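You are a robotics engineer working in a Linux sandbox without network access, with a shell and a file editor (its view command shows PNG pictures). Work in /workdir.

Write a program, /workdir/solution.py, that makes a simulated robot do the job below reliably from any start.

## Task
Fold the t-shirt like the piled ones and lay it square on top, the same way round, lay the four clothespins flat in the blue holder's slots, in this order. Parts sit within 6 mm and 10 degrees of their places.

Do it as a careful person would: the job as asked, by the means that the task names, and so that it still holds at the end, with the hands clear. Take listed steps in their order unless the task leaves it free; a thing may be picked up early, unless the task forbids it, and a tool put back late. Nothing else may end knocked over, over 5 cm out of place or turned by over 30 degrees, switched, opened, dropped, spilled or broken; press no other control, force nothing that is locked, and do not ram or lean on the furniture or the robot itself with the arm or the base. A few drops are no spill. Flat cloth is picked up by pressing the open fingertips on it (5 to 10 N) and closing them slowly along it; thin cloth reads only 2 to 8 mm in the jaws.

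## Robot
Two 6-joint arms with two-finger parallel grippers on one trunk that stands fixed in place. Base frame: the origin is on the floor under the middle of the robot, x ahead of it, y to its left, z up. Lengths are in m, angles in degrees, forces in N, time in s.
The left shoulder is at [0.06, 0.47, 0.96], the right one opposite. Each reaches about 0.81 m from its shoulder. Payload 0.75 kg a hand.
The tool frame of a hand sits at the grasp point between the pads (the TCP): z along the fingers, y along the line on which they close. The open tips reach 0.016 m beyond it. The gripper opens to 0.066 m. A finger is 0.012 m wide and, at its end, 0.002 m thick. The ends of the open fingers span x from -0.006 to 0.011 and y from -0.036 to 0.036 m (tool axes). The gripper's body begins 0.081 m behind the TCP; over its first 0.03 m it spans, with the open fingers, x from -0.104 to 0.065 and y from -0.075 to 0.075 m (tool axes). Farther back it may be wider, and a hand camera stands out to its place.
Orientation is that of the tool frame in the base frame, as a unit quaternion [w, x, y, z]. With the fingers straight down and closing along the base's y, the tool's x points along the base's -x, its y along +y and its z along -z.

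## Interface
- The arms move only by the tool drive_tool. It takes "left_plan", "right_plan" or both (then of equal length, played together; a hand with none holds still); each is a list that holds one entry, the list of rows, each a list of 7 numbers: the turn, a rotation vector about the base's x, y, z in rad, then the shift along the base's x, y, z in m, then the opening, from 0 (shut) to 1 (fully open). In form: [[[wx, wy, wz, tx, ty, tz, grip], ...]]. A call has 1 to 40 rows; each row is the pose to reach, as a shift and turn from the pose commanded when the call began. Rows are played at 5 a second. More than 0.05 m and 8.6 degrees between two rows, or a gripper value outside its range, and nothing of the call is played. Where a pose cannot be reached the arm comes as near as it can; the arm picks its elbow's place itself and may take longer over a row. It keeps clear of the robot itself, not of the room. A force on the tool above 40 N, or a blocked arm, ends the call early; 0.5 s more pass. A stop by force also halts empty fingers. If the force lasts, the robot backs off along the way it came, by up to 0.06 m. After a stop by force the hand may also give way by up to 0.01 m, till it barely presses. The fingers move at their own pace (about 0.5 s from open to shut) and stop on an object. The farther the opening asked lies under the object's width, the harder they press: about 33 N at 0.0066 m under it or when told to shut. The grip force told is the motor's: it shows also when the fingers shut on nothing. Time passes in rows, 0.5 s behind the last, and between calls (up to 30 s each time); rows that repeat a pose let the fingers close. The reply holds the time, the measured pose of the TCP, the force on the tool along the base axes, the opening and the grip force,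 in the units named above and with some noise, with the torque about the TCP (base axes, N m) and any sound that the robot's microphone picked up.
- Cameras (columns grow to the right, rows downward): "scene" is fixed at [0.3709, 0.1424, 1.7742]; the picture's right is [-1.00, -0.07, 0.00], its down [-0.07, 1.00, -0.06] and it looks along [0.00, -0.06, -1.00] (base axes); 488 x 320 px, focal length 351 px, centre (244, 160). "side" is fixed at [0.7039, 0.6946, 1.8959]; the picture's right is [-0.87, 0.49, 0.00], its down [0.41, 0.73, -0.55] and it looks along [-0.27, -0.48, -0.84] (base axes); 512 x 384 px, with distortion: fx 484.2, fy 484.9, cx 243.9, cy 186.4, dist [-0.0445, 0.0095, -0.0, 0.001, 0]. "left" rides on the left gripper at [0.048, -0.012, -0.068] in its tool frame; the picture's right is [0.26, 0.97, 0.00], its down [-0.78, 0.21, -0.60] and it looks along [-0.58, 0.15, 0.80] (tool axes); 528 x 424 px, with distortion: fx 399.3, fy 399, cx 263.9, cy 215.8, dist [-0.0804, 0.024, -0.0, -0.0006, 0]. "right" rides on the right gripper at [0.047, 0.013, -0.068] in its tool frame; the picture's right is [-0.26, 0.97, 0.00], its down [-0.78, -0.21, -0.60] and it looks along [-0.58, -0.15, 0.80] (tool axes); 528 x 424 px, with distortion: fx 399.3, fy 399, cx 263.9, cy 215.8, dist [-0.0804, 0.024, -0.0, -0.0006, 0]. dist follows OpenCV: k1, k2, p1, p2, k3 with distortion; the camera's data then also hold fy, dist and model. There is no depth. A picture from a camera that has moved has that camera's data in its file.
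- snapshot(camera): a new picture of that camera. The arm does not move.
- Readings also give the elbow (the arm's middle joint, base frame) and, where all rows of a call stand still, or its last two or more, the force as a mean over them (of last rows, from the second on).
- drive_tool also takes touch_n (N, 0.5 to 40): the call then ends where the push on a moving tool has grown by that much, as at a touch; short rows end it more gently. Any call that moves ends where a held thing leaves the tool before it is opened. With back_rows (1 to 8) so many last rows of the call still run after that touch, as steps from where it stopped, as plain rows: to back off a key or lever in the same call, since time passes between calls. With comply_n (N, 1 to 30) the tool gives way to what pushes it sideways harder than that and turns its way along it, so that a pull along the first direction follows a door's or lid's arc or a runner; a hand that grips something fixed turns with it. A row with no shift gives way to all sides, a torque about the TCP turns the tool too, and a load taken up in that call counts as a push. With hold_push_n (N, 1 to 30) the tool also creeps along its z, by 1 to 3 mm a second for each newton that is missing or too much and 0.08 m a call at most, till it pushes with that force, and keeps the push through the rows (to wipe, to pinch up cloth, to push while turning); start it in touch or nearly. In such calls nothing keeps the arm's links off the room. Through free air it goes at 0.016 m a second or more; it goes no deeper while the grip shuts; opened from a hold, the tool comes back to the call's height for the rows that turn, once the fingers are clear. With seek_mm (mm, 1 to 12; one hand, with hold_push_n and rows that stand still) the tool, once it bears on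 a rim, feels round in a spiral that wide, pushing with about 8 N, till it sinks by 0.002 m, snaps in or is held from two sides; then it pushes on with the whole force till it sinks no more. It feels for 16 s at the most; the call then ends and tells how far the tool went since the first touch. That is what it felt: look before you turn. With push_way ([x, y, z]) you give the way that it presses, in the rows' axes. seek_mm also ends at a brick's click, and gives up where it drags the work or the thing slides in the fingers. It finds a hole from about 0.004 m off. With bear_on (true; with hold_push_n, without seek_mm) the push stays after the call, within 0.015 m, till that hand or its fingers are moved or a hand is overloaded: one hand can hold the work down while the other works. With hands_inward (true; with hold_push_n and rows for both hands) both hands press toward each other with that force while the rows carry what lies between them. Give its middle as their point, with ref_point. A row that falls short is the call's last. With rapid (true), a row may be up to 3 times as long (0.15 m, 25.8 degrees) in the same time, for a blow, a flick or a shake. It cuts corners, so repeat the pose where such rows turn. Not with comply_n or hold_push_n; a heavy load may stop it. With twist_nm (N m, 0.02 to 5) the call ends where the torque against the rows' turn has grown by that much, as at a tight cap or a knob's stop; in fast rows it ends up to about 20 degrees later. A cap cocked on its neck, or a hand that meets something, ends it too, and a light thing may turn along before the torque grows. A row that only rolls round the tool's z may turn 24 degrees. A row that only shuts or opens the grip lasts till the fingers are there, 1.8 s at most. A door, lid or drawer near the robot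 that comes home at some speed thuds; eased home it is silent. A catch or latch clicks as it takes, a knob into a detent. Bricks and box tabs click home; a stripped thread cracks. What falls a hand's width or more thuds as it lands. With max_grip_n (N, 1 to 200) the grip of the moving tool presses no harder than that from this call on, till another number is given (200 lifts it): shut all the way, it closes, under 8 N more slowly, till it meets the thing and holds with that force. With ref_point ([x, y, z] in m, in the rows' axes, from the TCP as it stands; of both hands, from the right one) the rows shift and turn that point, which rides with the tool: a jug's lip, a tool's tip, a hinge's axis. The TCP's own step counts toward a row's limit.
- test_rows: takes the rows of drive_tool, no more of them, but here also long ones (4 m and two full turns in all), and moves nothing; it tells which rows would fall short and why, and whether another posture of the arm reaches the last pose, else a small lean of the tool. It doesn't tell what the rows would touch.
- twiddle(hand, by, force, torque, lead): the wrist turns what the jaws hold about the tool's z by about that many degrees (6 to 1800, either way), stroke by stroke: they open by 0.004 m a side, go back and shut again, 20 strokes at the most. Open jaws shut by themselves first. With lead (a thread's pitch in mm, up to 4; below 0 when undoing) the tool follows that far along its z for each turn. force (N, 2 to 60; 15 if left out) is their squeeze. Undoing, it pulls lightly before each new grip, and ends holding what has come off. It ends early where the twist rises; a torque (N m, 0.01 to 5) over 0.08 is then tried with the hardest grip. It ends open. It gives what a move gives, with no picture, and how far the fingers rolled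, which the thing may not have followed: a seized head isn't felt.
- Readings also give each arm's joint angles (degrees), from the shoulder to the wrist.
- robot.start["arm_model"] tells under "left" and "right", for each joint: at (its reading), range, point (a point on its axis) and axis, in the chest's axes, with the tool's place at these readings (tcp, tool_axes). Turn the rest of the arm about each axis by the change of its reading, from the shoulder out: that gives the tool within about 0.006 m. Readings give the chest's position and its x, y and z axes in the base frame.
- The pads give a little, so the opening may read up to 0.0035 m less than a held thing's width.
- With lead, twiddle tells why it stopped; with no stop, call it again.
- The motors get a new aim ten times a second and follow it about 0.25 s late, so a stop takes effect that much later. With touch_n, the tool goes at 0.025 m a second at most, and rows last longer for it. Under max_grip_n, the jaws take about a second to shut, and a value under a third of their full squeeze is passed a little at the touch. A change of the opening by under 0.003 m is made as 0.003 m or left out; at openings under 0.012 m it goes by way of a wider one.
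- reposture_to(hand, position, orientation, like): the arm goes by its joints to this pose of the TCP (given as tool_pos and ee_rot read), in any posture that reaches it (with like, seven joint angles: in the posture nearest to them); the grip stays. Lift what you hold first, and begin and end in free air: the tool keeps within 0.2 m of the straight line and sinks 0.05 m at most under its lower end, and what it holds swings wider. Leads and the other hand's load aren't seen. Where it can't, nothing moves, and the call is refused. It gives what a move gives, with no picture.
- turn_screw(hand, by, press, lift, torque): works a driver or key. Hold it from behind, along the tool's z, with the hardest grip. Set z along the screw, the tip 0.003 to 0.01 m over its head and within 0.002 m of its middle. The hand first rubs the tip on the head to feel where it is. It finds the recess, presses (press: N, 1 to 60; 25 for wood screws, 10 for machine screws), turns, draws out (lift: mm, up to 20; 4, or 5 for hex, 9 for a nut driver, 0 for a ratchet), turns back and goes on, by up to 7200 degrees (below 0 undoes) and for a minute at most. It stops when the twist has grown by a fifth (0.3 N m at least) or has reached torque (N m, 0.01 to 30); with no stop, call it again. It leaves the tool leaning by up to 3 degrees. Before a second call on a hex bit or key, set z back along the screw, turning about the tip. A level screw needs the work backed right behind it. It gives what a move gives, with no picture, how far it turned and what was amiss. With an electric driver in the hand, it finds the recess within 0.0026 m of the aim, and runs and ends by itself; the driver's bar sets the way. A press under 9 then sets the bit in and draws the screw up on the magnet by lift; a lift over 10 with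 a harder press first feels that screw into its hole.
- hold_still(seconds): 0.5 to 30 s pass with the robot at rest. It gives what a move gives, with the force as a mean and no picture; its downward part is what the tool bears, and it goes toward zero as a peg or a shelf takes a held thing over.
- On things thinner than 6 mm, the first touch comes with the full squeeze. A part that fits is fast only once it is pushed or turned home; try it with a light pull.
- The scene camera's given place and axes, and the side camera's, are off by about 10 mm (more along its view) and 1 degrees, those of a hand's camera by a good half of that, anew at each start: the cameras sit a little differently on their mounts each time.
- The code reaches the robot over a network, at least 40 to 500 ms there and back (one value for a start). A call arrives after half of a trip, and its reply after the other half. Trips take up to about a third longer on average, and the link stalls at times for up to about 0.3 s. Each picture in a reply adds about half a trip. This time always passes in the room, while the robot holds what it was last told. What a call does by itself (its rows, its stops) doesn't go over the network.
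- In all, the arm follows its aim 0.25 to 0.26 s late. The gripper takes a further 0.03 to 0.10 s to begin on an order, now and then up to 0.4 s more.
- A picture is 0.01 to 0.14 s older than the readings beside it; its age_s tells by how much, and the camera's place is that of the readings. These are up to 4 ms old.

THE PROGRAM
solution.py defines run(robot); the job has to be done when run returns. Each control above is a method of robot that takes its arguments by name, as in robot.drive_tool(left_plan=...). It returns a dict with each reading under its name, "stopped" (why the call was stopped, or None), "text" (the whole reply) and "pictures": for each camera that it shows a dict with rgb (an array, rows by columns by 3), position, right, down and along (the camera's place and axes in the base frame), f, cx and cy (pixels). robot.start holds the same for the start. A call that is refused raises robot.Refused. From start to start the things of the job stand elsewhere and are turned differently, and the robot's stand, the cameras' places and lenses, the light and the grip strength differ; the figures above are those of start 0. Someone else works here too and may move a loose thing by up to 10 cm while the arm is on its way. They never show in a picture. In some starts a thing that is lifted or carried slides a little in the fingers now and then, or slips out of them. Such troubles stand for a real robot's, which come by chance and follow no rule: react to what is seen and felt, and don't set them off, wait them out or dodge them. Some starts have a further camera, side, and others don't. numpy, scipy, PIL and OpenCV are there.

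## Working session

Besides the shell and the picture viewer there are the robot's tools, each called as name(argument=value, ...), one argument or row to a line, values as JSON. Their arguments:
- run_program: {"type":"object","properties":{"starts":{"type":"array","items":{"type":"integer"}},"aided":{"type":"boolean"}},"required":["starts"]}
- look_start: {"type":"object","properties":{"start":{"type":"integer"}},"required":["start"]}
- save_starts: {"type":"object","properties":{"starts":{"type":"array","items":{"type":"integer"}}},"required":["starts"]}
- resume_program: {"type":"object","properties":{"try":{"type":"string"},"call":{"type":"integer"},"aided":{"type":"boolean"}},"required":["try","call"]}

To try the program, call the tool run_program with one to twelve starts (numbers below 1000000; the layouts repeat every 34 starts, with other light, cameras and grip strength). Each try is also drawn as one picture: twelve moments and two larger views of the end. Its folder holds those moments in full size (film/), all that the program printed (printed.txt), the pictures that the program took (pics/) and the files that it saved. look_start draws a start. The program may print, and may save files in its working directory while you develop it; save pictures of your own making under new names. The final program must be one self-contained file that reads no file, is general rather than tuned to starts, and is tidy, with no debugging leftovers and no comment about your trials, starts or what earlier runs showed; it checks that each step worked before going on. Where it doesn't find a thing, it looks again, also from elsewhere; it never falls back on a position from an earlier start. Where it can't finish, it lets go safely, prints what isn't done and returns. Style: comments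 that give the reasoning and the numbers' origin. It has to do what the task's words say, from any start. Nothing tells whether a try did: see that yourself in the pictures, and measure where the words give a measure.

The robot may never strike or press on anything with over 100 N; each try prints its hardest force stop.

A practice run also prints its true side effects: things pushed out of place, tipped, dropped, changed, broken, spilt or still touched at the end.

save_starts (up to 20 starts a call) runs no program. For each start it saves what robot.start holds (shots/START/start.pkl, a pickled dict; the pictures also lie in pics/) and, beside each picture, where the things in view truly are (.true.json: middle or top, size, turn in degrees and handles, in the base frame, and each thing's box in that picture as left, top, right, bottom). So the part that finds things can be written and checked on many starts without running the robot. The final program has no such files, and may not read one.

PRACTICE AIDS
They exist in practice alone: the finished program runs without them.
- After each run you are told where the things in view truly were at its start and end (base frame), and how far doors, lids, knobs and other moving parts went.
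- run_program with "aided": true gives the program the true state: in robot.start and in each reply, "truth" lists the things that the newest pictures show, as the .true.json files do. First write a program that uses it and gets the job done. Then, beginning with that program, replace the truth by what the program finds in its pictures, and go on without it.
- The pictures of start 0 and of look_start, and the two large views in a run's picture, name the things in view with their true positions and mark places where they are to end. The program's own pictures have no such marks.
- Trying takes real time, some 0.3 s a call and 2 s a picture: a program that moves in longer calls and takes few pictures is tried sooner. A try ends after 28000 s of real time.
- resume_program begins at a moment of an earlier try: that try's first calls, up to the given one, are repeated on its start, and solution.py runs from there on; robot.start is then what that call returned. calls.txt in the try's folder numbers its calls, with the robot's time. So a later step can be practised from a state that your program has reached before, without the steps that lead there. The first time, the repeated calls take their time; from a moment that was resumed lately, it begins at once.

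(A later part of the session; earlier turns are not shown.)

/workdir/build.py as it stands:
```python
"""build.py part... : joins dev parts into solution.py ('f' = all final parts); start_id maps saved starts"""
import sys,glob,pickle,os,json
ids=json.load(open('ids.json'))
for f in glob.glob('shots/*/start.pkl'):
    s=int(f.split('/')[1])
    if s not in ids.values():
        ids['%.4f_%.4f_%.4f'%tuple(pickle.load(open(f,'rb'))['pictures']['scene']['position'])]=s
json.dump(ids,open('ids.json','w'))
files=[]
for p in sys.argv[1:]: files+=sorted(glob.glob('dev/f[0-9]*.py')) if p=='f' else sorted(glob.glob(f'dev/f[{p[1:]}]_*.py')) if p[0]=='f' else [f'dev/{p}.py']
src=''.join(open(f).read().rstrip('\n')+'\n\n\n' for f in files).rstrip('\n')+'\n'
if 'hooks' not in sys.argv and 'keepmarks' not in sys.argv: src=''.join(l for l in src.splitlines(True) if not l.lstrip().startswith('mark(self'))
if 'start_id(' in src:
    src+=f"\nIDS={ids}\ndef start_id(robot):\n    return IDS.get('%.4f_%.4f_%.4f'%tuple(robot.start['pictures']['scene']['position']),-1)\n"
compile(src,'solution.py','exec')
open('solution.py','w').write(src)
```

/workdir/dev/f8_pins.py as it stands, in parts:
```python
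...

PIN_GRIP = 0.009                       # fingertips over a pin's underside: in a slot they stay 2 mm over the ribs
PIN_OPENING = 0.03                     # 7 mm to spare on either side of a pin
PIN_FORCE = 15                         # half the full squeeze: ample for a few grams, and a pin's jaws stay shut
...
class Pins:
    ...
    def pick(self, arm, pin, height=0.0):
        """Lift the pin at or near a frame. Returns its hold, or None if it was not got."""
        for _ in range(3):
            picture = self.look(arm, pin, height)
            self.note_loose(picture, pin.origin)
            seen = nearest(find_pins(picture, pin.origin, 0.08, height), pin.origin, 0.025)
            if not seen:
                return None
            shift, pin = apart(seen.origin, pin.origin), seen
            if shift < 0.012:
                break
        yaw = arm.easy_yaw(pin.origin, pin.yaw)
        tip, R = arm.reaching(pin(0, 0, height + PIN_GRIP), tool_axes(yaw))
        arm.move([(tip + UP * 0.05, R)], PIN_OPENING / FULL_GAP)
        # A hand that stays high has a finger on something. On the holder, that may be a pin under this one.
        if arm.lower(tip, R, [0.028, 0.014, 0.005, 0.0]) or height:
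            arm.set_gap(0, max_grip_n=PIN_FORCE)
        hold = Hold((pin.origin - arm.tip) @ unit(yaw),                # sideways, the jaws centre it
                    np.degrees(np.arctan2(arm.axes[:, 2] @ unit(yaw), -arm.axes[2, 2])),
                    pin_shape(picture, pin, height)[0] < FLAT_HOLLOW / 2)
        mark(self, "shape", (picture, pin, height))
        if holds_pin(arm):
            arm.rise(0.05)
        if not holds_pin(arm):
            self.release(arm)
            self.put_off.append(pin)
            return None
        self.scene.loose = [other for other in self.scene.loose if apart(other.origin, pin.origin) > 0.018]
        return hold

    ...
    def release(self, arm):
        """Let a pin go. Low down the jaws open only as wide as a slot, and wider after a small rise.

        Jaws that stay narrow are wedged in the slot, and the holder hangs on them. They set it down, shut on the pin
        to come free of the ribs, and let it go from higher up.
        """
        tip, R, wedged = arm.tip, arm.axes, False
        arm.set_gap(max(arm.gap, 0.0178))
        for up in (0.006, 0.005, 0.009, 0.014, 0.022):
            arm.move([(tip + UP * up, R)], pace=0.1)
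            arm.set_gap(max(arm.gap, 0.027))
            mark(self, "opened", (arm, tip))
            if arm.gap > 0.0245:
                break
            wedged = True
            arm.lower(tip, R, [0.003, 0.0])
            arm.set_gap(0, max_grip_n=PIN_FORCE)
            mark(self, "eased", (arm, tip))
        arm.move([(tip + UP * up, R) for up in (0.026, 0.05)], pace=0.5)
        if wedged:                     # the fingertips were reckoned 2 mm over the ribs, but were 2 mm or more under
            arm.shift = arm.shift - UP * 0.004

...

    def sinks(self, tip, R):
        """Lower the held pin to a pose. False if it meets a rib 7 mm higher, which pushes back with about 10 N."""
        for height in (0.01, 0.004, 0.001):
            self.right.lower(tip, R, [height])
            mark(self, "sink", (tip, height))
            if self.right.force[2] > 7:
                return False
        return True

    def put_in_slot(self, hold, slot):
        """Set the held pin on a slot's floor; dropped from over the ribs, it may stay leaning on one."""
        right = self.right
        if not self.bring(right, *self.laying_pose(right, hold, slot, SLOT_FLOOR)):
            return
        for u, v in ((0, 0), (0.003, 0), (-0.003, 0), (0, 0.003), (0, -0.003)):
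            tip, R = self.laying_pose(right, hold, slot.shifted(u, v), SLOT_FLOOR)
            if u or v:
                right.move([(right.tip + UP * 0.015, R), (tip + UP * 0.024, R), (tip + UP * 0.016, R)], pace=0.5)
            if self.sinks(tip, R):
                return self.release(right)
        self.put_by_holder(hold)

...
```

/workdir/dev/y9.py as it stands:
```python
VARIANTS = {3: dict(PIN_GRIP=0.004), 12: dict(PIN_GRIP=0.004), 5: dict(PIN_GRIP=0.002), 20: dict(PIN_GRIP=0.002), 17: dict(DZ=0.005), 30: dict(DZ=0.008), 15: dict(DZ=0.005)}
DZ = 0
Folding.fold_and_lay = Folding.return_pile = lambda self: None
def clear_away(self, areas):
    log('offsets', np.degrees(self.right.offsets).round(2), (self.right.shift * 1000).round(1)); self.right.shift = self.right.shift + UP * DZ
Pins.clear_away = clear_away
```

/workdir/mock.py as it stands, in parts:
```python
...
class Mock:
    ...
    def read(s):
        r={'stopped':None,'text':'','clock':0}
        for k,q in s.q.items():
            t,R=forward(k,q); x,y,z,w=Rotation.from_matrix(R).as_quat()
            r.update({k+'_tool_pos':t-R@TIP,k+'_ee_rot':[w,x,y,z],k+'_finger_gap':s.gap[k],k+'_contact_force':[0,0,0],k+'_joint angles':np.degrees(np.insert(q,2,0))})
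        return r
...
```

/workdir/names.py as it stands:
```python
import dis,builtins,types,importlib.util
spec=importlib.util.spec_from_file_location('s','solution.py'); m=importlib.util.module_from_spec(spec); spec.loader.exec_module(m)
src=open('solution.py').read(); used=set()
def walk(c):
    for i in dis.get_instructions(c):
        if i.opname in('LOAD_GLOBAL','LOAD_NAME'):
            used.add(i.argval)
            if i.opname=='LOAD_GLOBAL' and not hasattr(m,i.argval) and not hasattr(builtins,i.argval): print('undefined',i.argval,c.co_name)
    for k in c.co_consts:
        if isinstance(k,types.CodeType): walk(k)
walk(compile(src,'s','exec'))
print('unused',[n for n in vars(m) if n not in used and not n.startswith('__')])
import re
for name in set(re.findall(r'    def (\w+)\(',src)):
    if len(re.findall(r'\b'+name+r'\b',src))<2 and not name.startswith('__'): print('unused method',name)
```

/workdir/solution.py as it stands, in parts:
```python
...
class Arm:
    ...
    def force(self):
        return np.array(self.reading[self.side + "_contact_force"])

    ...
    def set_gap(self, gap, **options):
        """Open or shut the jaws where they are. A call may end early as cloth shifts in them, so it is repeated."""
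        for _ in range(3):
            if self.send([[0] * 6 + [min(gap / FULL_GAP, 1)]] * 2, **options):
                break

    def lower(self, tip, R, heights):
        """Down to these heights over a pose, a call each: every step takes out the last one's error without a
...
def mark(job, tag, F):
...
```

```bash
cd /workdir; python3 - <<'E'
p='dev/f8_pins.py'
s=open(p).read()
a=s.index('    def sinks(self, tip, R):'); b=s.index('    def put_in_slot(')
s=s[:a]+'''    def sinks(self, tip, R):
        """Lower the held pin between the ribs, over a pose on the slot's floor. False if it meets one of them.

        Half way down is enough, and keeps the fingertips out of the slot, where they can jam. Only where the force
        is more than friction's 3 N does the hand go on: a rib, 7 mm over the floor, then pushes back with 10 N.
        """
        self.right.lower(tip, R, [0.01, 0.006, 0.0035])
        mark(self, "sink", (tip, 0.0035))
        if 3 < self.right.force[2] <= 7:
            self.right.lower(tip, R, [0.001])
            mark(self, "sink", (tip, 0.001))
        return self.right.force[2] <= 7

'''+s[b:]
s=s.replace('''"""Set the held pin on a slot's floor; dropped from over the ribs, it may stay leaning on one."""''','''"""Set the held pin into a slot; dropped from over the ribs, it may stay leaning on one."""''')
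s=s.replace("PIN_GRIP = 0.009                       # fingertips over a pin's underside: in a slot they stay 2 mm over the ribs","PIN_GRIP = 0.009                       # fingertips over a pin's underside, so 2 mm over the ribs of its slot")
s=s.replace('''            arm.set_gap(0, max_grip_n=PIN_FORCE)
            mark(self, "eased"''','''            arm.set_gap(0, max_grip_n=200)             # the full squeeze makes the fingers narrowest
            mark(self, "eased"''')
s=s.replace('''            arm.set_gap(max(arm.gap, 0.027))
''','''            arm.set_gap(max(arm.gap, 0.027), max_grip_n=PIN_FORCE)
''')
s=s.replace('''        if wedged:                     # the fingertips were reckoned 2 mm over the ribs, but were 2 mm or more under
''','''        if wedged:                     # the fingertips lie at least this much lower than reckoned
''')
open(p,'w').write(s)
s=open('dev/y9.py').read()
s='VARIANTS = {3: dict(PIN_GRIP=0.002), 15: dict(DZ=0.0075)}\n'+s.split('\n',1)[1]
open('dev/y9.py','w').write(s)
E
grep -n "max_grip_n" dev/f*.py; python3 build.py f && cp solution.py old/final052.py && python3 names.py; awk 'length>120' solution.py | head; python3 build.py f dbg hooks y9
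```

```text
dev/f7_cloth.py:64:    shut = play(plans, max_grip_n=200, **pressing(6))
dev/f8_pins.py:91:            arm.set_gap(0, max_grip_n=PIN_FORCE)
dev/f8_pins.py:130:            arm.set_gap(max(arm.gap, 0.027), max_grip_n=PIN_FORCE)
dev/f8_pins.py:136:            arm.set_gap(0, max_grip_n=200)             # the full squeeze makes the fingers narrowest
unused ['run']
```

run_program(
  starts=[3,15,5013,60,87,8],
  aided=true,
)

```text
start 3: the program ran to its end; ended at 259 s after 157 calls; force stops 0; side effects: none; picture: runs/052_start3/film.png
truly, at the start (base frame, m): orange t-shirt middle [0.529, 0.22, 0.742], its own corners (two of the hem, then the upper outer ends) [[0.301, 0.049, 0.742], [0.294, 0.382, 0.742], [0.639, 0.475, 0.743], [0.649, -0.03, 0.743]], the middle of its top edge [0.732, 0.224, 0.742], 100% lying open; blue holder middle [0.382, -0.278, 0.746], turned -179.0 degrees; clothespin middle [0.299, -0.152, 0.748], turned 86.0 degrees; clothespin middle [0.26, -0.214, 0.748], turned 98.0 degrees; clothespin middle [0.332, -0.046, 0.748], turned -66.0 degrees; clothespin middle [0.418, -0.129, 0.748], turned 59.0 degrees; folded orange t-shirt middle [0.617, -0.207, 0.771], turned -73.0 degrees; folded orange t-shirt middle [0.627, -0.196, 0.75], turned -76.0 degrees
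truly, at the end (base frame, m): orange t-shirt middle [0.529, 0.22, 0.742], its own corners (two of the hem, then the upper outer ends) [[0.301, 0.049, 0.742], [0.294, 0.382, 0.742], [0.639, 0.475, 0.743], [0.649, -0.03, 0.743]], the middle of its top edge [0.732, 0.224, 0.742], 100% lying open; blue holder middle [0.381, -0.279, 0.746], turned -179.0 degrees; clothespin middle [0.365, -0.277, 0.754], turned 91.0 degrees; clothespin middle [0.332, -0.279, 0.754], turned 92.0 degrees; clothespin middle [0.427, -0.276, 0.754], turned -91.0 degrees; clothespin middle [0.397, -0.277, 0.754], turned 90.0 degrees; mustard pot middle [0.347, 0.579, 0.757], turned 90.0 degrees; pepper pot middle [0.307, 0.634, 0.768], turned 90.0 degrees; salt pot middle [0.382, 0.634, 0.768], turned 90.0 degrees; egg spoon middle [0.345, 0.685, 0.748], turned -88.0 degrees; egg spoon middle [0.345, 0.734, 0.748], turned -92.0 degrees

start 15: the program ran to its end; ended at 398 s after 250 calls; force stops 0; side effects: none; picture: runs/052_start15/film.png
truly, at the start (base frame, m): orange t-shirt middle [0.549, 0.295, 0.742], its own corners (two of the hem, then the upper outer ends) [[0.315, 0.132, 0.742], [0.32, 0.465, 0.742], [0.667, 0.546, 0.743], [0.66, 0.041, 0.743]], the middle of its top edge [0.752, 0.292, 0.742], 100% lying open; blue holder middle [0.437, -0.204, 0.746], turned -100.0 degrees; clothespin middle [0.342, 0.063, 0.748], turned 102.0 degrees; clothespin middle [0.394, -0.045, 0.748], turned 105.0 degrees; clothespin middle [0.437, -0.048, 0.748], turned 88.0 degrees; clothespin middle [0.527, 0.018, 0.748], turned -104.0 degrees; folded orange t-shirt middle [0.699, -0.095, 0.771], turned -96.0 degrees; folded orange t-shirt middle [0.709,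 -0.098, 0.75], turned -99.0 degrees
truly, at the end (base frame, m): orange t-shirt middle [0.549, 0.295, 0.742], its own corners (two of the hem, then the upper outer ends) [[0.315, 0.132, 0.742], [0.32, 0.465, 0.742], [0.667, 0.546, 0.743], [0.66, 0.041, 0.743]], the middle of its top edge [0.752, 0.292, 0.742], 100% lying open; blue holder middle [0.432, -0.208, 0.746], turned -102.0 degrees; clothespin middle [0.443, -0.162, 0.754], turned -13.0 degrees; clothespin middle [0.422, -0.256, 0.754], turned -13.0 degrees; clothespin middle [0.428, -0.224, 0.754], turned -15.0 degrees; clothespin middle [0.434, -0.195, 0.754], turned -15.0 degrees; mustard pot middle [0.397, 0.679, 0.757], turned 90.0 degrees; pepper pot middle [0.357, 0.734, 0.768], turned 90.0 degrees; salt pot middle [0.432, 0.734, 0.768], turned 90.0 degrees; egg spoon middle [0.395, 0.785, 0.748], turned -88.0 degrees; egg spoon middle [0.395, 0.834, 0.748], turned -92.0 degrees

start 5013: the program ran to its end; ended at 414 s after 240 calls; force stops 0; side effects: none; picture: runs/052_start5013/film.png
truly, at the start (base frame, m): orange t-shirt middle [0.549, 0.295, 0.742], its own corners (two of the hem, then the upper outer ends) [[0.315, 0.132, 0.742], [0.32, 0.465, 0.742], [0.667, 0.546, 0.743], [0.66, 0.041, 0.743]], the middle of its top edge [0.752, 0.292, 0.742], 100% lying open; blue holder middle [0.437, -0.204, 0.746], turned -100.0 degrees; clothespin middle [0.342, 0.063, 0.748], turned 102.0 degrees; clothespin middle [0.394, -0.045, 0.748], turned 105.0 degrees; clothespin middle [0.437, -0.048, 0.748], turned 88.0 degrees; clothespin middle [0.527, 0.018, 0.748], turned -104.0 degrees; folded orange t-shirt middle [0.699, -0.095, 0.771], turned -96.0 degrees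; folded orange t-shirt middle [0.709, -0.098, 0.75], turned -99.0 degrees
truly, at the end (base frame, m): orange t-shirt middle [0.549, 0.295, 0.742], its own corners (two of the hem, then the upper outer ends) [[0.315, 0.132, 0.742], [0.32, 0.465, 0.742], [0.667, 0.546, 0.743], [0.66, 0.041, 0.743]], the middle of its top edge [0.752, 0.292, 0.742], 100% lying open; blue holder middle [0.436, -0.206, 0.746], turned -100.0 degrees; clothespin middle [0.444, -0.159, 0.754], turned -10.0 degrees; clothespin middle [0.429, -0.255, 0.754], turned -10.0 degrees; clothespin middle [0.436, -0.221, 0.754], turned -11.0 degrees; clothespin middle [0.441, -0.192, 0.754], turned -10.0 degrees; mustard pot middle [0.397, 0.679, 0.757], turned 90.0 degrees; pepper pot middle [0.357, 0.734, 0.768], turned 90.0 degrees; salt pot middle [0.432, 0.734, 0.768], turned 90.0 degrees; egg spoon middle [0.395, 0.785, 0.748], turned -88.0 degrees

start 60: the program ran to its end; ended at 236 s after 158 calls; force stops 0; side effects: none; picture: runs/052_start60/film.png
truly, at the start (base frame, m): orange t-shirt middle [0.522, 0.363, 0.742], its own corners (two of the hem, then the upper outer ends) [[0.286, 0.203, 0.742], [0.296, 0.536, 0.742], [0.644, 0.612, 0.743], [0.629, 0.107, 0.743]], the middle of its top edge [0.725, 0.357, 0.742], 100% lying open; blue holder middle [0.332, -0.146, 0.746], turned -61.0 degrees; clothespin middle [0.282, 0.009, 0.748], turned 88.0 degrees; clothespin middle [0.331, 0.058, 0.748], turned -101.0 degrees; clothespin middle [0.4, 0.04, 0.748], turned 82.0 degrees; clothespin middle [0.454, -0.026, 0.748], turned -94.0 degrees; folded orange t-shirt middle [0.632, -0.071, 0.771], turned -64.0 degrees; folded orange t-shirt middle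 [0.639, -0.065, 0.75], turned -67.0 degrees
truly, at the end (base frame, m): orange t-shirt middle [0.522, 0.363, 0.742], its own corners (two of the hem, then the upper outer ends) [[0.286, 0.203, 0.742], [0.296, 0.536, 0.742], [0.644, 0.612, 0.743], [0.629, 0.107, 0.743]], the middle of its top edge [0.725, 0.357, 0.742], 100% lying open; blue holder middle [0.332, -0.146, 0.746], turned -61.0 degrees; clothespin middle [0.31, -0.106, 0.754], turned 29.0 degrees; clothespin middle [0.356, -0.191, 0.754], turned -151.0 degrees; clothespin middle [0.342, -0.163, 0.754], turned 27.0 degrees; clothespin middle [0.326, -0.134, 0.754], turned -150.0 degrees; mustard pot middle [0.347, 0.729, 0.757], turned 90.0 degrees; pepper pot middle [0.307, 0.784, 0.768], turned 90.0 degrees; salt pot middle [0.382, 0.784, 0.768], turned 90.0 degrees; egg spoon middle [0.345, 0.835, 0.748], turned -88.0 degrees

start 87: the program ran to its end; ended at 419 s after 243 calls; force stops 0; side effects: none; picture: runs/052_start87/film.png
truly, at the start (base frame, m): orange t-shirt middle [0.6, 0.253, 0.742], its own corners (two of the hem, then the upper outer ends) [[0.363, 0.094, 0.742], [0.374, 0.427, 0.742], [0.723, 0.501, 0.743], [0.707, -0.003, 0.743]], the middle of its top edge [0.803, 0.246, 0.742], 100% lying open; blue holder middle [0.422, -0.239, 0.746], turned 174.0 degrees; clothespin middle [0.353, -0.036, 0.748], turned 86.0 degrees; clothespin middle [0.393, -0.117, 0.748], turned -94.0 degrees; clothespin middle [0.451, -0.062, 0.748], turned 96.0 degrees; clothespin middle [0.524, 0.023, 0.748], turned -106.0 degrees; folded orange t-shirt middle [0.689, -0.172, 0.771], turned -67.0 degrees; folded orange t-shirt middle [0.696, -0.164, 0.75],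 turned -69.0 degrees
truly, at the end (base frame, m): orange t-shirt middle [0.6, 0.253, 0.742], its own corners (two of the hem, then the upper outer ends) [[0.363, 0.094, 0.742], [0.374, 0.427, 0.742], [0.723, 0.501, 0.743], [0.707, -0.003, 0.743]], the middle of its top edge [0.803, 0.246, 0.742], 100% lying open; blue holder middle [0.421, -0.238, 0.746], turned 174.0 degrees; clothespin middle [0.438, -0.238, 0.754], turned 83.0 degrees; clothespin middle [0.374, -0.232, 0.754], turned -95.0 degrees; clothespin middle [0.405, -0.236, 0.754], turned 83.0 degrees; clothespin middle [0.467, -0.244, 0.754], turned 86.0 degrees; mustard pot middle [0.397, 0.629, 0.757], turned 90.0 degrees; pepper pot middle [0.357, 0.684, 0.768], turned 90.0 degrees; salt pot middle [0.432, 0.684, 0.768], turned 90.0 degrees; egg spoon middle [0.395, 0.735, 0.748], turned -88.0 degrees; egg spoon middle [0.395, 0.784, 0.748], turned -92.0 degrees

start 8: the program ran to its end; ended at 264 s after 157 calls; force stops 0; side effects: none; picture: runs/052_start8/film.png
truly, at the start (base frame, m): orange t-shirt middle [0.529, 0.226, 0.742], its own corners (two of the hem, then the upper outer ends) [[0.289, 0.071, 0.742], [0.306, 0.404, 0.742], [0.656, 0.472, 0.743], [0.631, -0.032, 0.743]], the middle of its top edge [0.732, 0.216, 0.742], 100% lying open; blue holder middle [0.374, -0.328, 0.746], turned 3.0 degrees; clothespin middle [0.285, -0.097, 0.748], turned -122.0 degrees; clothespin middle [0.346, -0.082, 0.748], turned -99.0 degrees; clothespin middle [0.37, -0.189, 0.748], turned 106.0 degrees; clothespin middle [0.428, -0.154, 0.748], turned -96.0 degrees; folded orange t-shirt middle [0.666, -0.239, 0.771], turned -80.0 degrees; folded orange t-shirt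 middle [0.677, -0.228, 0.75], turned -83.0 degrees
truly, at the end (base frame, m): orange t-shirt middle [0.529, 0.226, 0.742], its own corners (two of the hem, then the upper outer ends) [[0.289, 0.071, 0.742], [0.306, 0.404, 0.742], [0.656, 0.472, 0.743], [0.631, -0.032, 0.743]], the middle of its top edge [0.732, 0.216, 0.742], 100% lying open; blue holder middle [0.374, -0.328, 0.746], turned 3.0 degrees; clothespin middle [0.392, -0.327, 0.754], turned -85.0 degrees; clothespin middle [0.422, -0.324, 0.754], turned -88.0 degrees; clothespin middle [0.327, -0.329, 0.754], turned 92.0 degrees; clothespin middle [0.356, -0.33, 0.754], turned -87.0 degrees; mustard pot middle [0.347, 0.579, 0.757], turned 90.0 degrees; pepper pot middle [0.307, 0.634, 0.768], turned 90.0 degrees; salt pot middle [0.382, 0.634, 0.768], turned 90.0 degrees; egg spoon middle [0.344, 0.686, 0.748], turned -88.0 degrees; egg spoon middle [0.344, 0.734, 0.748], turned -92.0 degrees; breakfast tray middle [0.547, 0.784, 0.751], turned -90.0 degrees
```

```bash
cd /workdir; for s in 5013 87 15 3; do echo == $s; grep -E "opened|eased|^pick|sink |^holder|^take|^roll|slot \[|slot None" runs/052_start$s/log.txt | cut -c1-170 | head -48; done
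```

```text
== 5013
holder (0.1, -0.6, -0.5) 4 [] true []
pick right [ 0.395 -0.044] (-0.3, 0, False) 0.0139
  sink 4 [ 1.2 -1.7  0.4] [1.6 0.5 0.9] 0.0139
   opened 0.0267 z 18.9 22.8 [ 0.   0.5 -2.9] 0.0 156.6 None
holder (-0.0, -0.0, -0.5) 3 [] true [(1.8, -50.5, -1.0, 14, 0)]
pick right [ 0.436 -0.047] (6.1, -1, False) 0.0139
  sink 4 [-1.  -0.7 -0.8] [-0.3  0.1  2.9] 0.0139
   opened 0.0271 z 17.7 23.0 [-0.6  0.3 -2.3] 0.0 192.2 None
holder (-0.3, -0.5, -0.2) 2 [] true [(0.8, -50.6, 0.0, 14, 0), (-2.1, -16.6, -1.0, 16, 27)]
pick left [0.528 0.02 ] (-0.3, 10, False) 0.0139
   opened 0.0267 z 9.6 16.8 [ 2.8 -4.3 -1.2] 0.1 233.3 None
holder (0.1, -1.2, -0.0) 2 [] true [(0.8, -50.6, 0.0, 14, 0), (-2.1, -16.6, -1.0, 16, 27)]
pick right [ 0.474 -0.003] (-2.0, 9, False) 0.0139
  sink 4 [1.6 0.  1.3] [ 0.4 -0.2  0.7] 0.0139
   opened 0.0267 z 19.8 25.1 [ 0.9  1.1 -2.7] 0.0 273.8 None
holder (0.1, -0.8, -0.2) 1 [] true [(0.8, -50.6, 0.0, 14, 0), (-2.1, -16.6, -1.0, 16, 27), (1.7, 13.5, 1.0, 14, 0)]
pick right [0.342 0.064] (6.0, 6, False) 0.0139
  sink 4 [-2.   0.8 -0.3] [-3.4 -3.   1.6] 0.0139
   opened 0.0271 z 18.2 21.5 [ 3.5  3.8 -2.6] 0.0 311.0 None
holder (0.4, 0.0, -0.2) 0 [] true [(-1.1, 46.5, 0.0, 14, 0), (0.8, -50.6, 0.0, 14, 0), (-2.1, -16.6, -1.0, 16, 27), (1.7, 13.5, 1.0, 14, 0)]
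  slot [222.   15.5] ('tilt', 0, 'z', 14) seen (-0.3, 2.7, -0.7) own (-0.3, 2.7, -0.7) true (-0.8, 2.6, 0.0)
  slot [68.  19.5] ('tilt', 27, 'z', 16) seen (1.3, 0.9, -1.0) own (1.3, 0.9, -1.0) true (2.1, 0.6, -1.0)
  slot [237.7  15.5] ('tilt', 0, 'z', 14) seen (-1.8, 3.1, 0.3) own (-1.8, 3.1, 0.3) true (-1.7, 2.5, 1.0)
  slot [238.2  15.5] ('tilt', 0, 'z', 14) seen (0.2, 2.2, -0.7) own (0.2, 2.2, -0.7) true (1.1, 1.5, 0.0)
take_out
pick right [ 0.432 -0.223] (1.9, 0, True) 0.0139
   opened 0.0267 z 11.0 13.1 [ 4.   2.3 -2.4] 0.0 351.4 None
holder (-1.2, 0.9, -0.4) 1 [] true [(-0.3, 47.7, 0.0, 14, 0), (1.6, -49.5, 0.0, 14, 0), (2.5, 14.7, 0.0, 14, 0)]
pick right [ 0.533 -0.226] (-1.0, 0, False) 0.0139
  sink 4 [ 1.7  0.2 -0.2] [-3.5 -2.7  1.2] 0.0139
   opened 0.0267 z 18.3 22.4 [ 0.3  0.  -2.8] 0.1 391.5 None
holder (-0.9, 0.3, -0.5) 0 [] true [(-0.3, 47.7, 0.0, 14, 0), (1.6, -49.5, 0.0, 14, 0), (2.6, -14.8, -1.0, 14, 0), (2.5, 14.7, 0.0, 14, 0)]
  slot [229.   15.5] ('tilt', 0, 'z', 14) seen (-0.8, 2.8, -0.7) own (-0.8, 2.8, -0.7) true (-1.6, 1.5, 0.0)
  slot [223.8  15.5] ('tilt', 0, 'z', 14) seen (-2.6, -0.1, -1.7) own (-2.6, -0.1, -1.7) true (-2.6, -1.2, -1.0)
  slot [225.2  15.5] ('tilt', 0, 'z', 14) seen (-1.9, 3.0, 0.0) own (-1.9, 3.0, 0.0) true (-2.5, 1.3, 0.0)
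  slot [230.   15.5] ('tilt', 0, 'z', 14) seen (0.1, 2.1, -0.3) own (0.1, 2.1, -0.3) true (0.3, 0.3, 0.0)
== 87
holder (0.6, -1.7, -0.4) 4 [] true []
pick right [ 0.394 -0.115] (-1.6, 0, False) 0.0137
  sink 4 [0.3 0.9 0.6] [-0.9 -1.8  0.8] 0.0137
   opened 0.027 z 19.1 25.5 [-0.2  0.4 -1.8] 0.0 152.1 None
holder (1.1, -2.7, -0.3) 3 [] true [(-0.9, -48.4, 1.0, 14, 0)]
pick right [ 0.451 -0.062] (-0.6, 0, False) 0.0137
  sink 4 [0.4 0.1 1.8] [-4.9 -3.6  7.1] 0.0137
  sink 4 [ 0.4 -0.1  1.9] [-2.6 -3.3  2.9] 0.0137
   opened 0.027 z 20.4 25.2 [ 2.4  1.8 -2.5] 0.1 189.7 None
holder (-0.9, -2.8, -0.4) 2 [] true [(-1.1, -47.4, 1.0, 14, 0), (-6.4, -15.8, -1.0, 18, 5)]
pick right [ 0.351 -0.034] (1.7, 0, False) 0.0141
  sink 4 [-0.1  0.2 -0.3] [-2.9 -3.   1.4] 0.0137
   opened 0.027 z 18.2 24.5 [-1.2  0.6 -1.5] 0.0 222.7 None
holder (-0.9, -3.1, -0.5) 1 [] true [(-1.8, 16.9, -1.0, 14, 0), (-1.1, -47.4, 1.0, 14, 0), (-6.4, -15.8, -1.0, 18, 5)]
pick left [0.523 0.025] (-0.6, 9, False) 0.0144
   opened 0.0266 z 11.7 8.9 [ 2.2 -4.5 -2.7] 0.0 265.2 None
holder (-0.5, -1.9, -0.3) 1 [] true [(-1.8, 16.9, -1.0, 14, 0), (-1.1, -47.4, 1.0, 14, 0), (-6.4, -15.8, -1.0, 18, 5)]
pick right [0.475 0.002] (1.5, 8, False) 0.0137
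  sink 4 [-1.2 -1.7 -1.6] [-0.8 -0.1  1.5] 0.0137
   opened 0.027 z 16.9 21.9 [-0.6  0.7 -2.8] 0.0 314.1 None
holder (-0.5, -4.2, -0.6) 0 [] true [(-1.8, 16.9, -1.0, 14, 0), (-1.1, -47.4, 1.0, 14, 0), (-6.3, -16.7, -1.0, 18, 5), (1.2, 46.4, 2.0, 14, 0)]
  slot [226.7  15.5] ('tilt', 0, 'z', 14) seen (0.5, 0.1, 1.4) own (0.5, 0.1, 1.4) true (1.1, -0.6, 1.0)
  slot [261.5  15.5] ('tilt', 5, 'z', 18) seen (7.1, 1.2, -0.7) own (7.1, 1.2, -0.7) true (6.3, 0.7, -1.0)
  slot [210.   15.5] ('tilt', 0, 'z', 14) seen (1.3, -0.2, -0.9) own (1.3, -0.2, -0.9) true (1.8, -0.9, -1.0)
  slot [209.   15.5] ('tilt', 0, 'z', 14) seen (-1.4, 1.9, 1.0) own (-1.4, 1.9, 1.0) true (-1.2, 1.6, 2.0)
take_out
pick right [ 0.405 -0.227] (-0.6, 0, False) 0.0137
   opened 0.0266 z 10.6 16.0 [ 0.2  0.2 -3. ] 0.0 356.7 None
holder (-0.9, -2.7, -0.6) 1 [] true [(-1.8, 16.9, -1.0, 14, 0), (-1.1, -47.4, 1.0, 14, 0), (1.2, 46.4, 2.0, 14, 0)]
pick right [ 0.429 -0.152] (-0.5, 0, False) 0.0137
  sink 4 [-0.5  0.2  0.1] [ 0.2 -0.1  1.5] 0.0137
   opened 0.0266 z 18.6 26.7 [ 0.8  0.8 -1.3] 0.0 397.0 None
holder (-0.8, -2.8, -0.5) 0 [] true [(-1.8, 16.9, -1.0, 14, 0), (-1.1, -47.4, 1.0, 14, 0), (-0.3, -16.1, -1.0, 14, 0), (1.2, 46.4, 2.0, 14, 0)]
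  slot [216.2  15.5] ('tilt', 0, 'z', 14) seen (0.1, 0.0, 1.4) own (0.1, 0.0, 1.4) true (1.1, -0.6, 1.0)
  slot [249.  15.] ('tilt', 0, 'z', 14) seen (-0.8, 1.0, -1.4) own (-0.8, 1.0, -1.4) true (0.3, 0.1, -1.0)
  slot [215.5  15. ] ('tilt', 0, 'z', 14) seen (1.3, -0.0, -0.7) own (1.3, -0.0, -0.7) true (1.8, -0.9, -1.0)
  slot [214.2  15.5] ('tilt', 0, 'z', 14) seen (-1.8, 1.5, 2.0) own (-1.8, 1.5, 2.0) true (-1.2, 1.6, 2.0)
== 15
holder (2.2, 1.8, -0.3) 4 [] true []
pick right [ 0.392 -0.044] (0.9, -1, False) 0.0135
  sink 4 [ 0.2 -0.2  0.5] [0.  0.7 2.5] 0.0135
   opened 0.0265 z 19.0 23.0 [-0.1  0.1 -2.6] 0.1 134.9 None
holder (0.7, 1.8, 0.2) 3 [] true [(-1.8, -48.2, 0.0, 14, 0)]
pick right [ 0.438 -0.045] (3.1, 0, False) 0.0138
  sink 4 [-0.1 -0.2  0. ] [-3.5 -2.8  0.6] 0.0138
   opened 0.0268 z 18.5 21.1 [ 4.6  2.8 -1.9] 0.1 170.2 None
holder (1.2, 1.4, -0.3) 2 [] true [(-1.6, -49.2, 0.0, 14, 0), (-1.7, -17.6, 0.0, 14, 0)]
pick left [0.532 0.025] (2.9, 9, False) 0.0138
   opened 0.0268 z 10.9 9.6 [ 1.1 -1.2 -1.3] 0.0 209.1 None
holder (1.1, 0.9, -0.3) 2 [] true [(-1.6, -49.2, 0.0, 14, 0), (-1.7, -17.6, 0.0, 14, 0)]
pick right [0.465 0.009] (-1.4, 11, False) 0.0135
  sink 4 [-0.1  1.2  1. ] [-4.3 -2.6  5. ] 0.0135
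  sink 1 [2.3 1.6 3.4] [ 0.5 -0.2  7.7] 0.0135
  sink 4 [-0.6  0.7  1. ] [0.  1.  5.2] 0.0135
  sink 1 [0.2 0.9 3.4] [-0.9  0.9  6.4] 0.0135
   opened 0.0177 z 19.4 20.2 [ 2.5  2.7 -2.9] 0.0 258.5 None
   eased 0.013 z 19.4 19.8 [1.4 1.5 0.4] 33.1 261.9 None
   opened 0.027 z 19.4 24.8 [ 0.2 -0.9 -2.8] 0.1 264.5 None
holder (0.1, 1.1, -0.7) 1 [] true [(-1.0, -47.1, -3.0, 14, 0), (-1.1, -15.5, -3.0, 14, 0), (-6.4, 17.1, -3.0, 18, 5)]
pick right [0.34 0.07] (0.2, 7, False) 0.0135
  sink 4 [-0.2 -0.2 -0.2] [ 0.5 -0.8  1.2] 0.0135
   opened 0.0265 z 18.3 22.6 [ 3.8  3.4 -2.7] 0.0 299.6 None
holder (1.0, 1.6, -0.3) 0 [] true [(1.0, 47.1, -1.0, 14, 0), (0.3, -48.8, -1.0, 14, 0), (-0.7, -17.5, -3.0, 14, 0), (-6.0, 15.1, -3.0, 18, 5)]
  slot [233.  16.] ('tilt', 0, 'z', 14) seen (0.2, 2.1, -1.0) own (0.2, 2.1, -1.0) true (-0.3, 0.8, -1.0)
  slot [210.8  16. ] ('tilt', 0, 'z', 14) seen (0.1, 1.4, -2.4) own (0.1, 1.4, -2.4) true (0.7, 1.5, -3.0)
  slot [231.8  16.5] ('tilt', 5, 'z', 18) seen (5.8, 0.7, -2.2) own (5.8, 0.7, -2.2) true (6.0, 0.9, -3.0)
  slot [224.2  16. ] ('tilt', 0, 'z', 14) seen (-1.0, 1.6, -1.0) own (-1.0, 1.6, -1.0) true (-1.0, 0.9, -1.0)
take_out
pick right [ 0.432 -0.193] (0.5, 0, False) 0.0135
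   opened 0.0265 z 12.1 13.7 [ 6.8  2.3 -2.1] 0.1 337.2 None
holder (1.4, 0.9, -0.7) 1 [] true [(1.2, 47.3, -1.0, 14, 0), (0.2, -49.0, -1.0, 14, 0), (-0.6, -16.5, -3.0, 14, 0)]
pick right [ 0.53  -0.233] (2.5, 0, False) 0.0138
  sink 4 [0.7 0.6 0.8] [1.  1.1 0. ] 0.0138
   opened 0.0268 z 19.3 23.7 [ 0.8 -0.2 -2.8] 0.1 377.6 None
holder (0.7, 1.2, -0.9) 0 [] true [(1.2, 47.3, -1.0, 14, 0), (0.2, -49.0, -1.0, 14, 0), (-0.6, -16.5, -3.0, 14, 0), (-0.7, 13.1, -3.0, 14, 0)]
  slot [226.  16.] ('tilt', 0, 'z', 14) seen (-0.3, 2.6, -1.0) own (-0.3, 2.6, -1.0) true (-0.2, 1.0, -1.0)
  slot [224.8  16. ] ('tilt', 0, 'z', 14) seen (-0.1, 1.1, -2.4) own (-0.1, 1.1, -2.4) true (0.6, 0.5, -3.0)
  slot [221.2  16. ] ('tilt', 0, 'z', 14) seen (0.5, 3.4, -1.7) own (0.5, 3.4, -1.7) true (0.7, 2.9, -3.0)
  slot [217.2  16. ] ('tilt', 0, 'z', 14) seen (-1.0, 1.5, 0.0) own (-1.0, 1.5, 0.0) true (-1.2, 0.7, -1.0)
== 3
holder (-0.2, -3.1, 0.2) 4 [] true []
pick right [ 0.26 -0.21] (-0.3, 0, False) 0.0137
  sink 4 [ 0.2 -0.1  0.3] [-1.7 -2.1  1.5] 0.0137
   opened 0.0266 z 11.8 20.5 [ 1.6  0.9 -2.5] 0.1 144.8 None
holder (0.0, -3.1, -0.0) 3 [] true [(-0.8, -48.0, 1.0, 14, 0)]
pick right [ 0.298 -0.149] (-2.2, 0, False) 0.0137
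  sink 4 [1.1 0.  0.5] [-2.  -1.7  1.9] 0.0137
   opened 0.0266 z 12.0 18.0 [ 0.   0.9 -2.6] 0.1 173.7 None
holder (0.5, -3.2, 0.2) 2 [] true [(-2.3, -17.0, 0.0, 14, 0), (-0.9, -50.0, 2.0, 14, 0)]
pick right [ 0.422 -0.122] (2.3, -1, False) 0.0141
  sink 4 [-0.6 -0.5 -0.8] [ 0.9 -0.7  1.7] 0.0141
   opened 0.027 z 10.7 14.2 [ 2.1 -0.5 -2.2] 0.1 205.2 None
holder (0.0, -3.0, -0.3) 1 [] true [(-1.3, -16.0, 0.0, 14, 0), (-0.9, -49.0, 1.0, 14, 0), (-1.7, 16.0, -1.0, 14, 0)]
pick right [ 0.331 -0.044] (3.1, 0, False) 0.0137
  sink 4 [0.6 0.1 1.5] [-3.2 -3.4  3. ] 0.0133
   opened 0.0274 z 13.0 16.4 [ 4.2  1.6 -3.2] 0.0 236.7 None
holder (0.1, -4.5, -0.0) 0 [] true [(-2.3, -16.0, 0.0, 14, 0), (-0.9, -49.0, 1.0, 14, 0), (-2.2, 46.0, -2.0, 14, 0), (-1.7, 16.0, -1.0, 14, 0)]
  slot [248.2  15.5] ('tilt', 0, 'z', 14) seen (0.5, 1.3, 1.2) own (0.5, 1.3, 1.2) true (0.9, 1.0, 1.0)
  slot [241.8  15.5] ('tilt', 0, 'z', 14) seen (1.7, 0.6, -0.3) own (1.7, 0.6, -0.3) true (2.3, -0.0, 0.0)
  slot [233.8  15.5] ('tilt', 0, 'z', 14) seen (1.4, -0.0, -0.7) own (1.4, -0.0, -0.7) true (1.7, -0.0, -1.0)
  slot [211.2  16. ] ('tilt', 0, 'z', 14) seen (0.9, 1.9, -2.4) own (0.9, 1.9, -2.4) true (2.2, 2.0, -2.0)
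```

```bash
cd /workdir; python3 - <<'E'
p='dev/f8_pins.py'
s=open(p).read()
s=s.replace("is more than friction's 3 N does the hand go on","is more than friction's 2.5 N does the hand go on")
s=s.replace("[0.01, 0.006, 0.0035])","[0.01, 0.006, 0.003])").replace('(tip, 0.0035))','(tip, 0.003))').replace("if 3 < self.right.force[2] <= 7:","if 2.5 < self.right.force[2] <= 7:")
open(p,'w').write(s)
E
python3 build.py f && cp solution.py old/final053.py && python3 names.py; awk 'length>120' solution.py | head; grep -n "mark(\|log(" solution.py; sed -n '/def release/,/def roll_over/p' solution.py
```

```text
unused ['run']
    def release(self, arm):
        """Let a pin go. Low down the jaws open only as wide as a slot, and wider after a small rise.

        Jaws that stay narrow are wedged in the slot, and the holder hangs on them. They set it down, shut on the pin
        to come free of the ribs, and let it go from higher up.
        """
        tip, R, wedged = arm.tip, arm.axes, False
        arm.set_gap(max(arm.gap, 0.0178))
        for up in (0.006, 0.005, 0.009, 0.014, 0.022):
            arm.move([(tip + UP * up, R)], pace=0.1)
            arm.set_gap(max(arm.gap, 0.027), max_grip_n=PIN_FORCE)
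            if arm.gap > 0.0245:
                break
            wedged = True
            arm.lower(tip, R, [0.003, 0.0])
            arm.set_gap(0, max_grip_n=200)             # the full squeeze makes the fingers narrowest
        arm.move([(tip + UP * up, R) for up in (0.026, 0.05)], pace=0.5)
        if wedged:                     # the fingertips lie at least this much lower than reckoned
            arm.shift = arm.shift - UP * 0.004

    def put_down(self, arm, hold, place):
        tip, R = self.laying_pose(arm, hold, place, 0.002)
        if self.bring(arm, tip, R):
            arm.lower(tip, R, [0.008, 0.003, 0.0])
            self.release(arm)
            self.note_loose(self.look(arm, place), place.origin)

    def sinks(self, tip, R):
        """Lower the held pin between the ribs, over a pose on the slot's floor. False if it meets one of them.

        Half way down is enough, and keeps the fingertips out of the slot, where they can jam. Only where the force
        is more than friction's 2.5 N does the hand go on: a rib, 7 mm over the floor, then pushes back with 10 N.
        """
        self.right.lower(tip, R, [0.01, 0.006, 0.003])
        if 2.5 < self.right.force[2] <= 7:
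            self.right.lower(tip, R, [0.001])
        return self.right.force[2] <= 7

    def put_in_slot(self, hold, slot):
        """Set the held pin into a slot; dropped from over the ribs, it may stay leaning on one."""
        right = self.right
        if not self.bring(right, *self.laying_pose(right, hold, slot, SLOT_FLOOR)):
            return
        for u, v in ((0, 0), (0.003, 0), (-0.003, 0), (0, 0.003), (0, -0.003)):
            tip, R = self.laying_pose(right, hold, slot.shifted(u, v), SLOT_FLOOR)
            if u or v:
                right.move([(right.tip + UP * 0.015, R), (tip + UP * 0.024, R), (tip + UP * 0.016, R)], pace=0.5)
            if self.sinks(tip, R):
                return self.release(right)
        self.put_by_holder(hold)

    def roll_over(self, hold):
```

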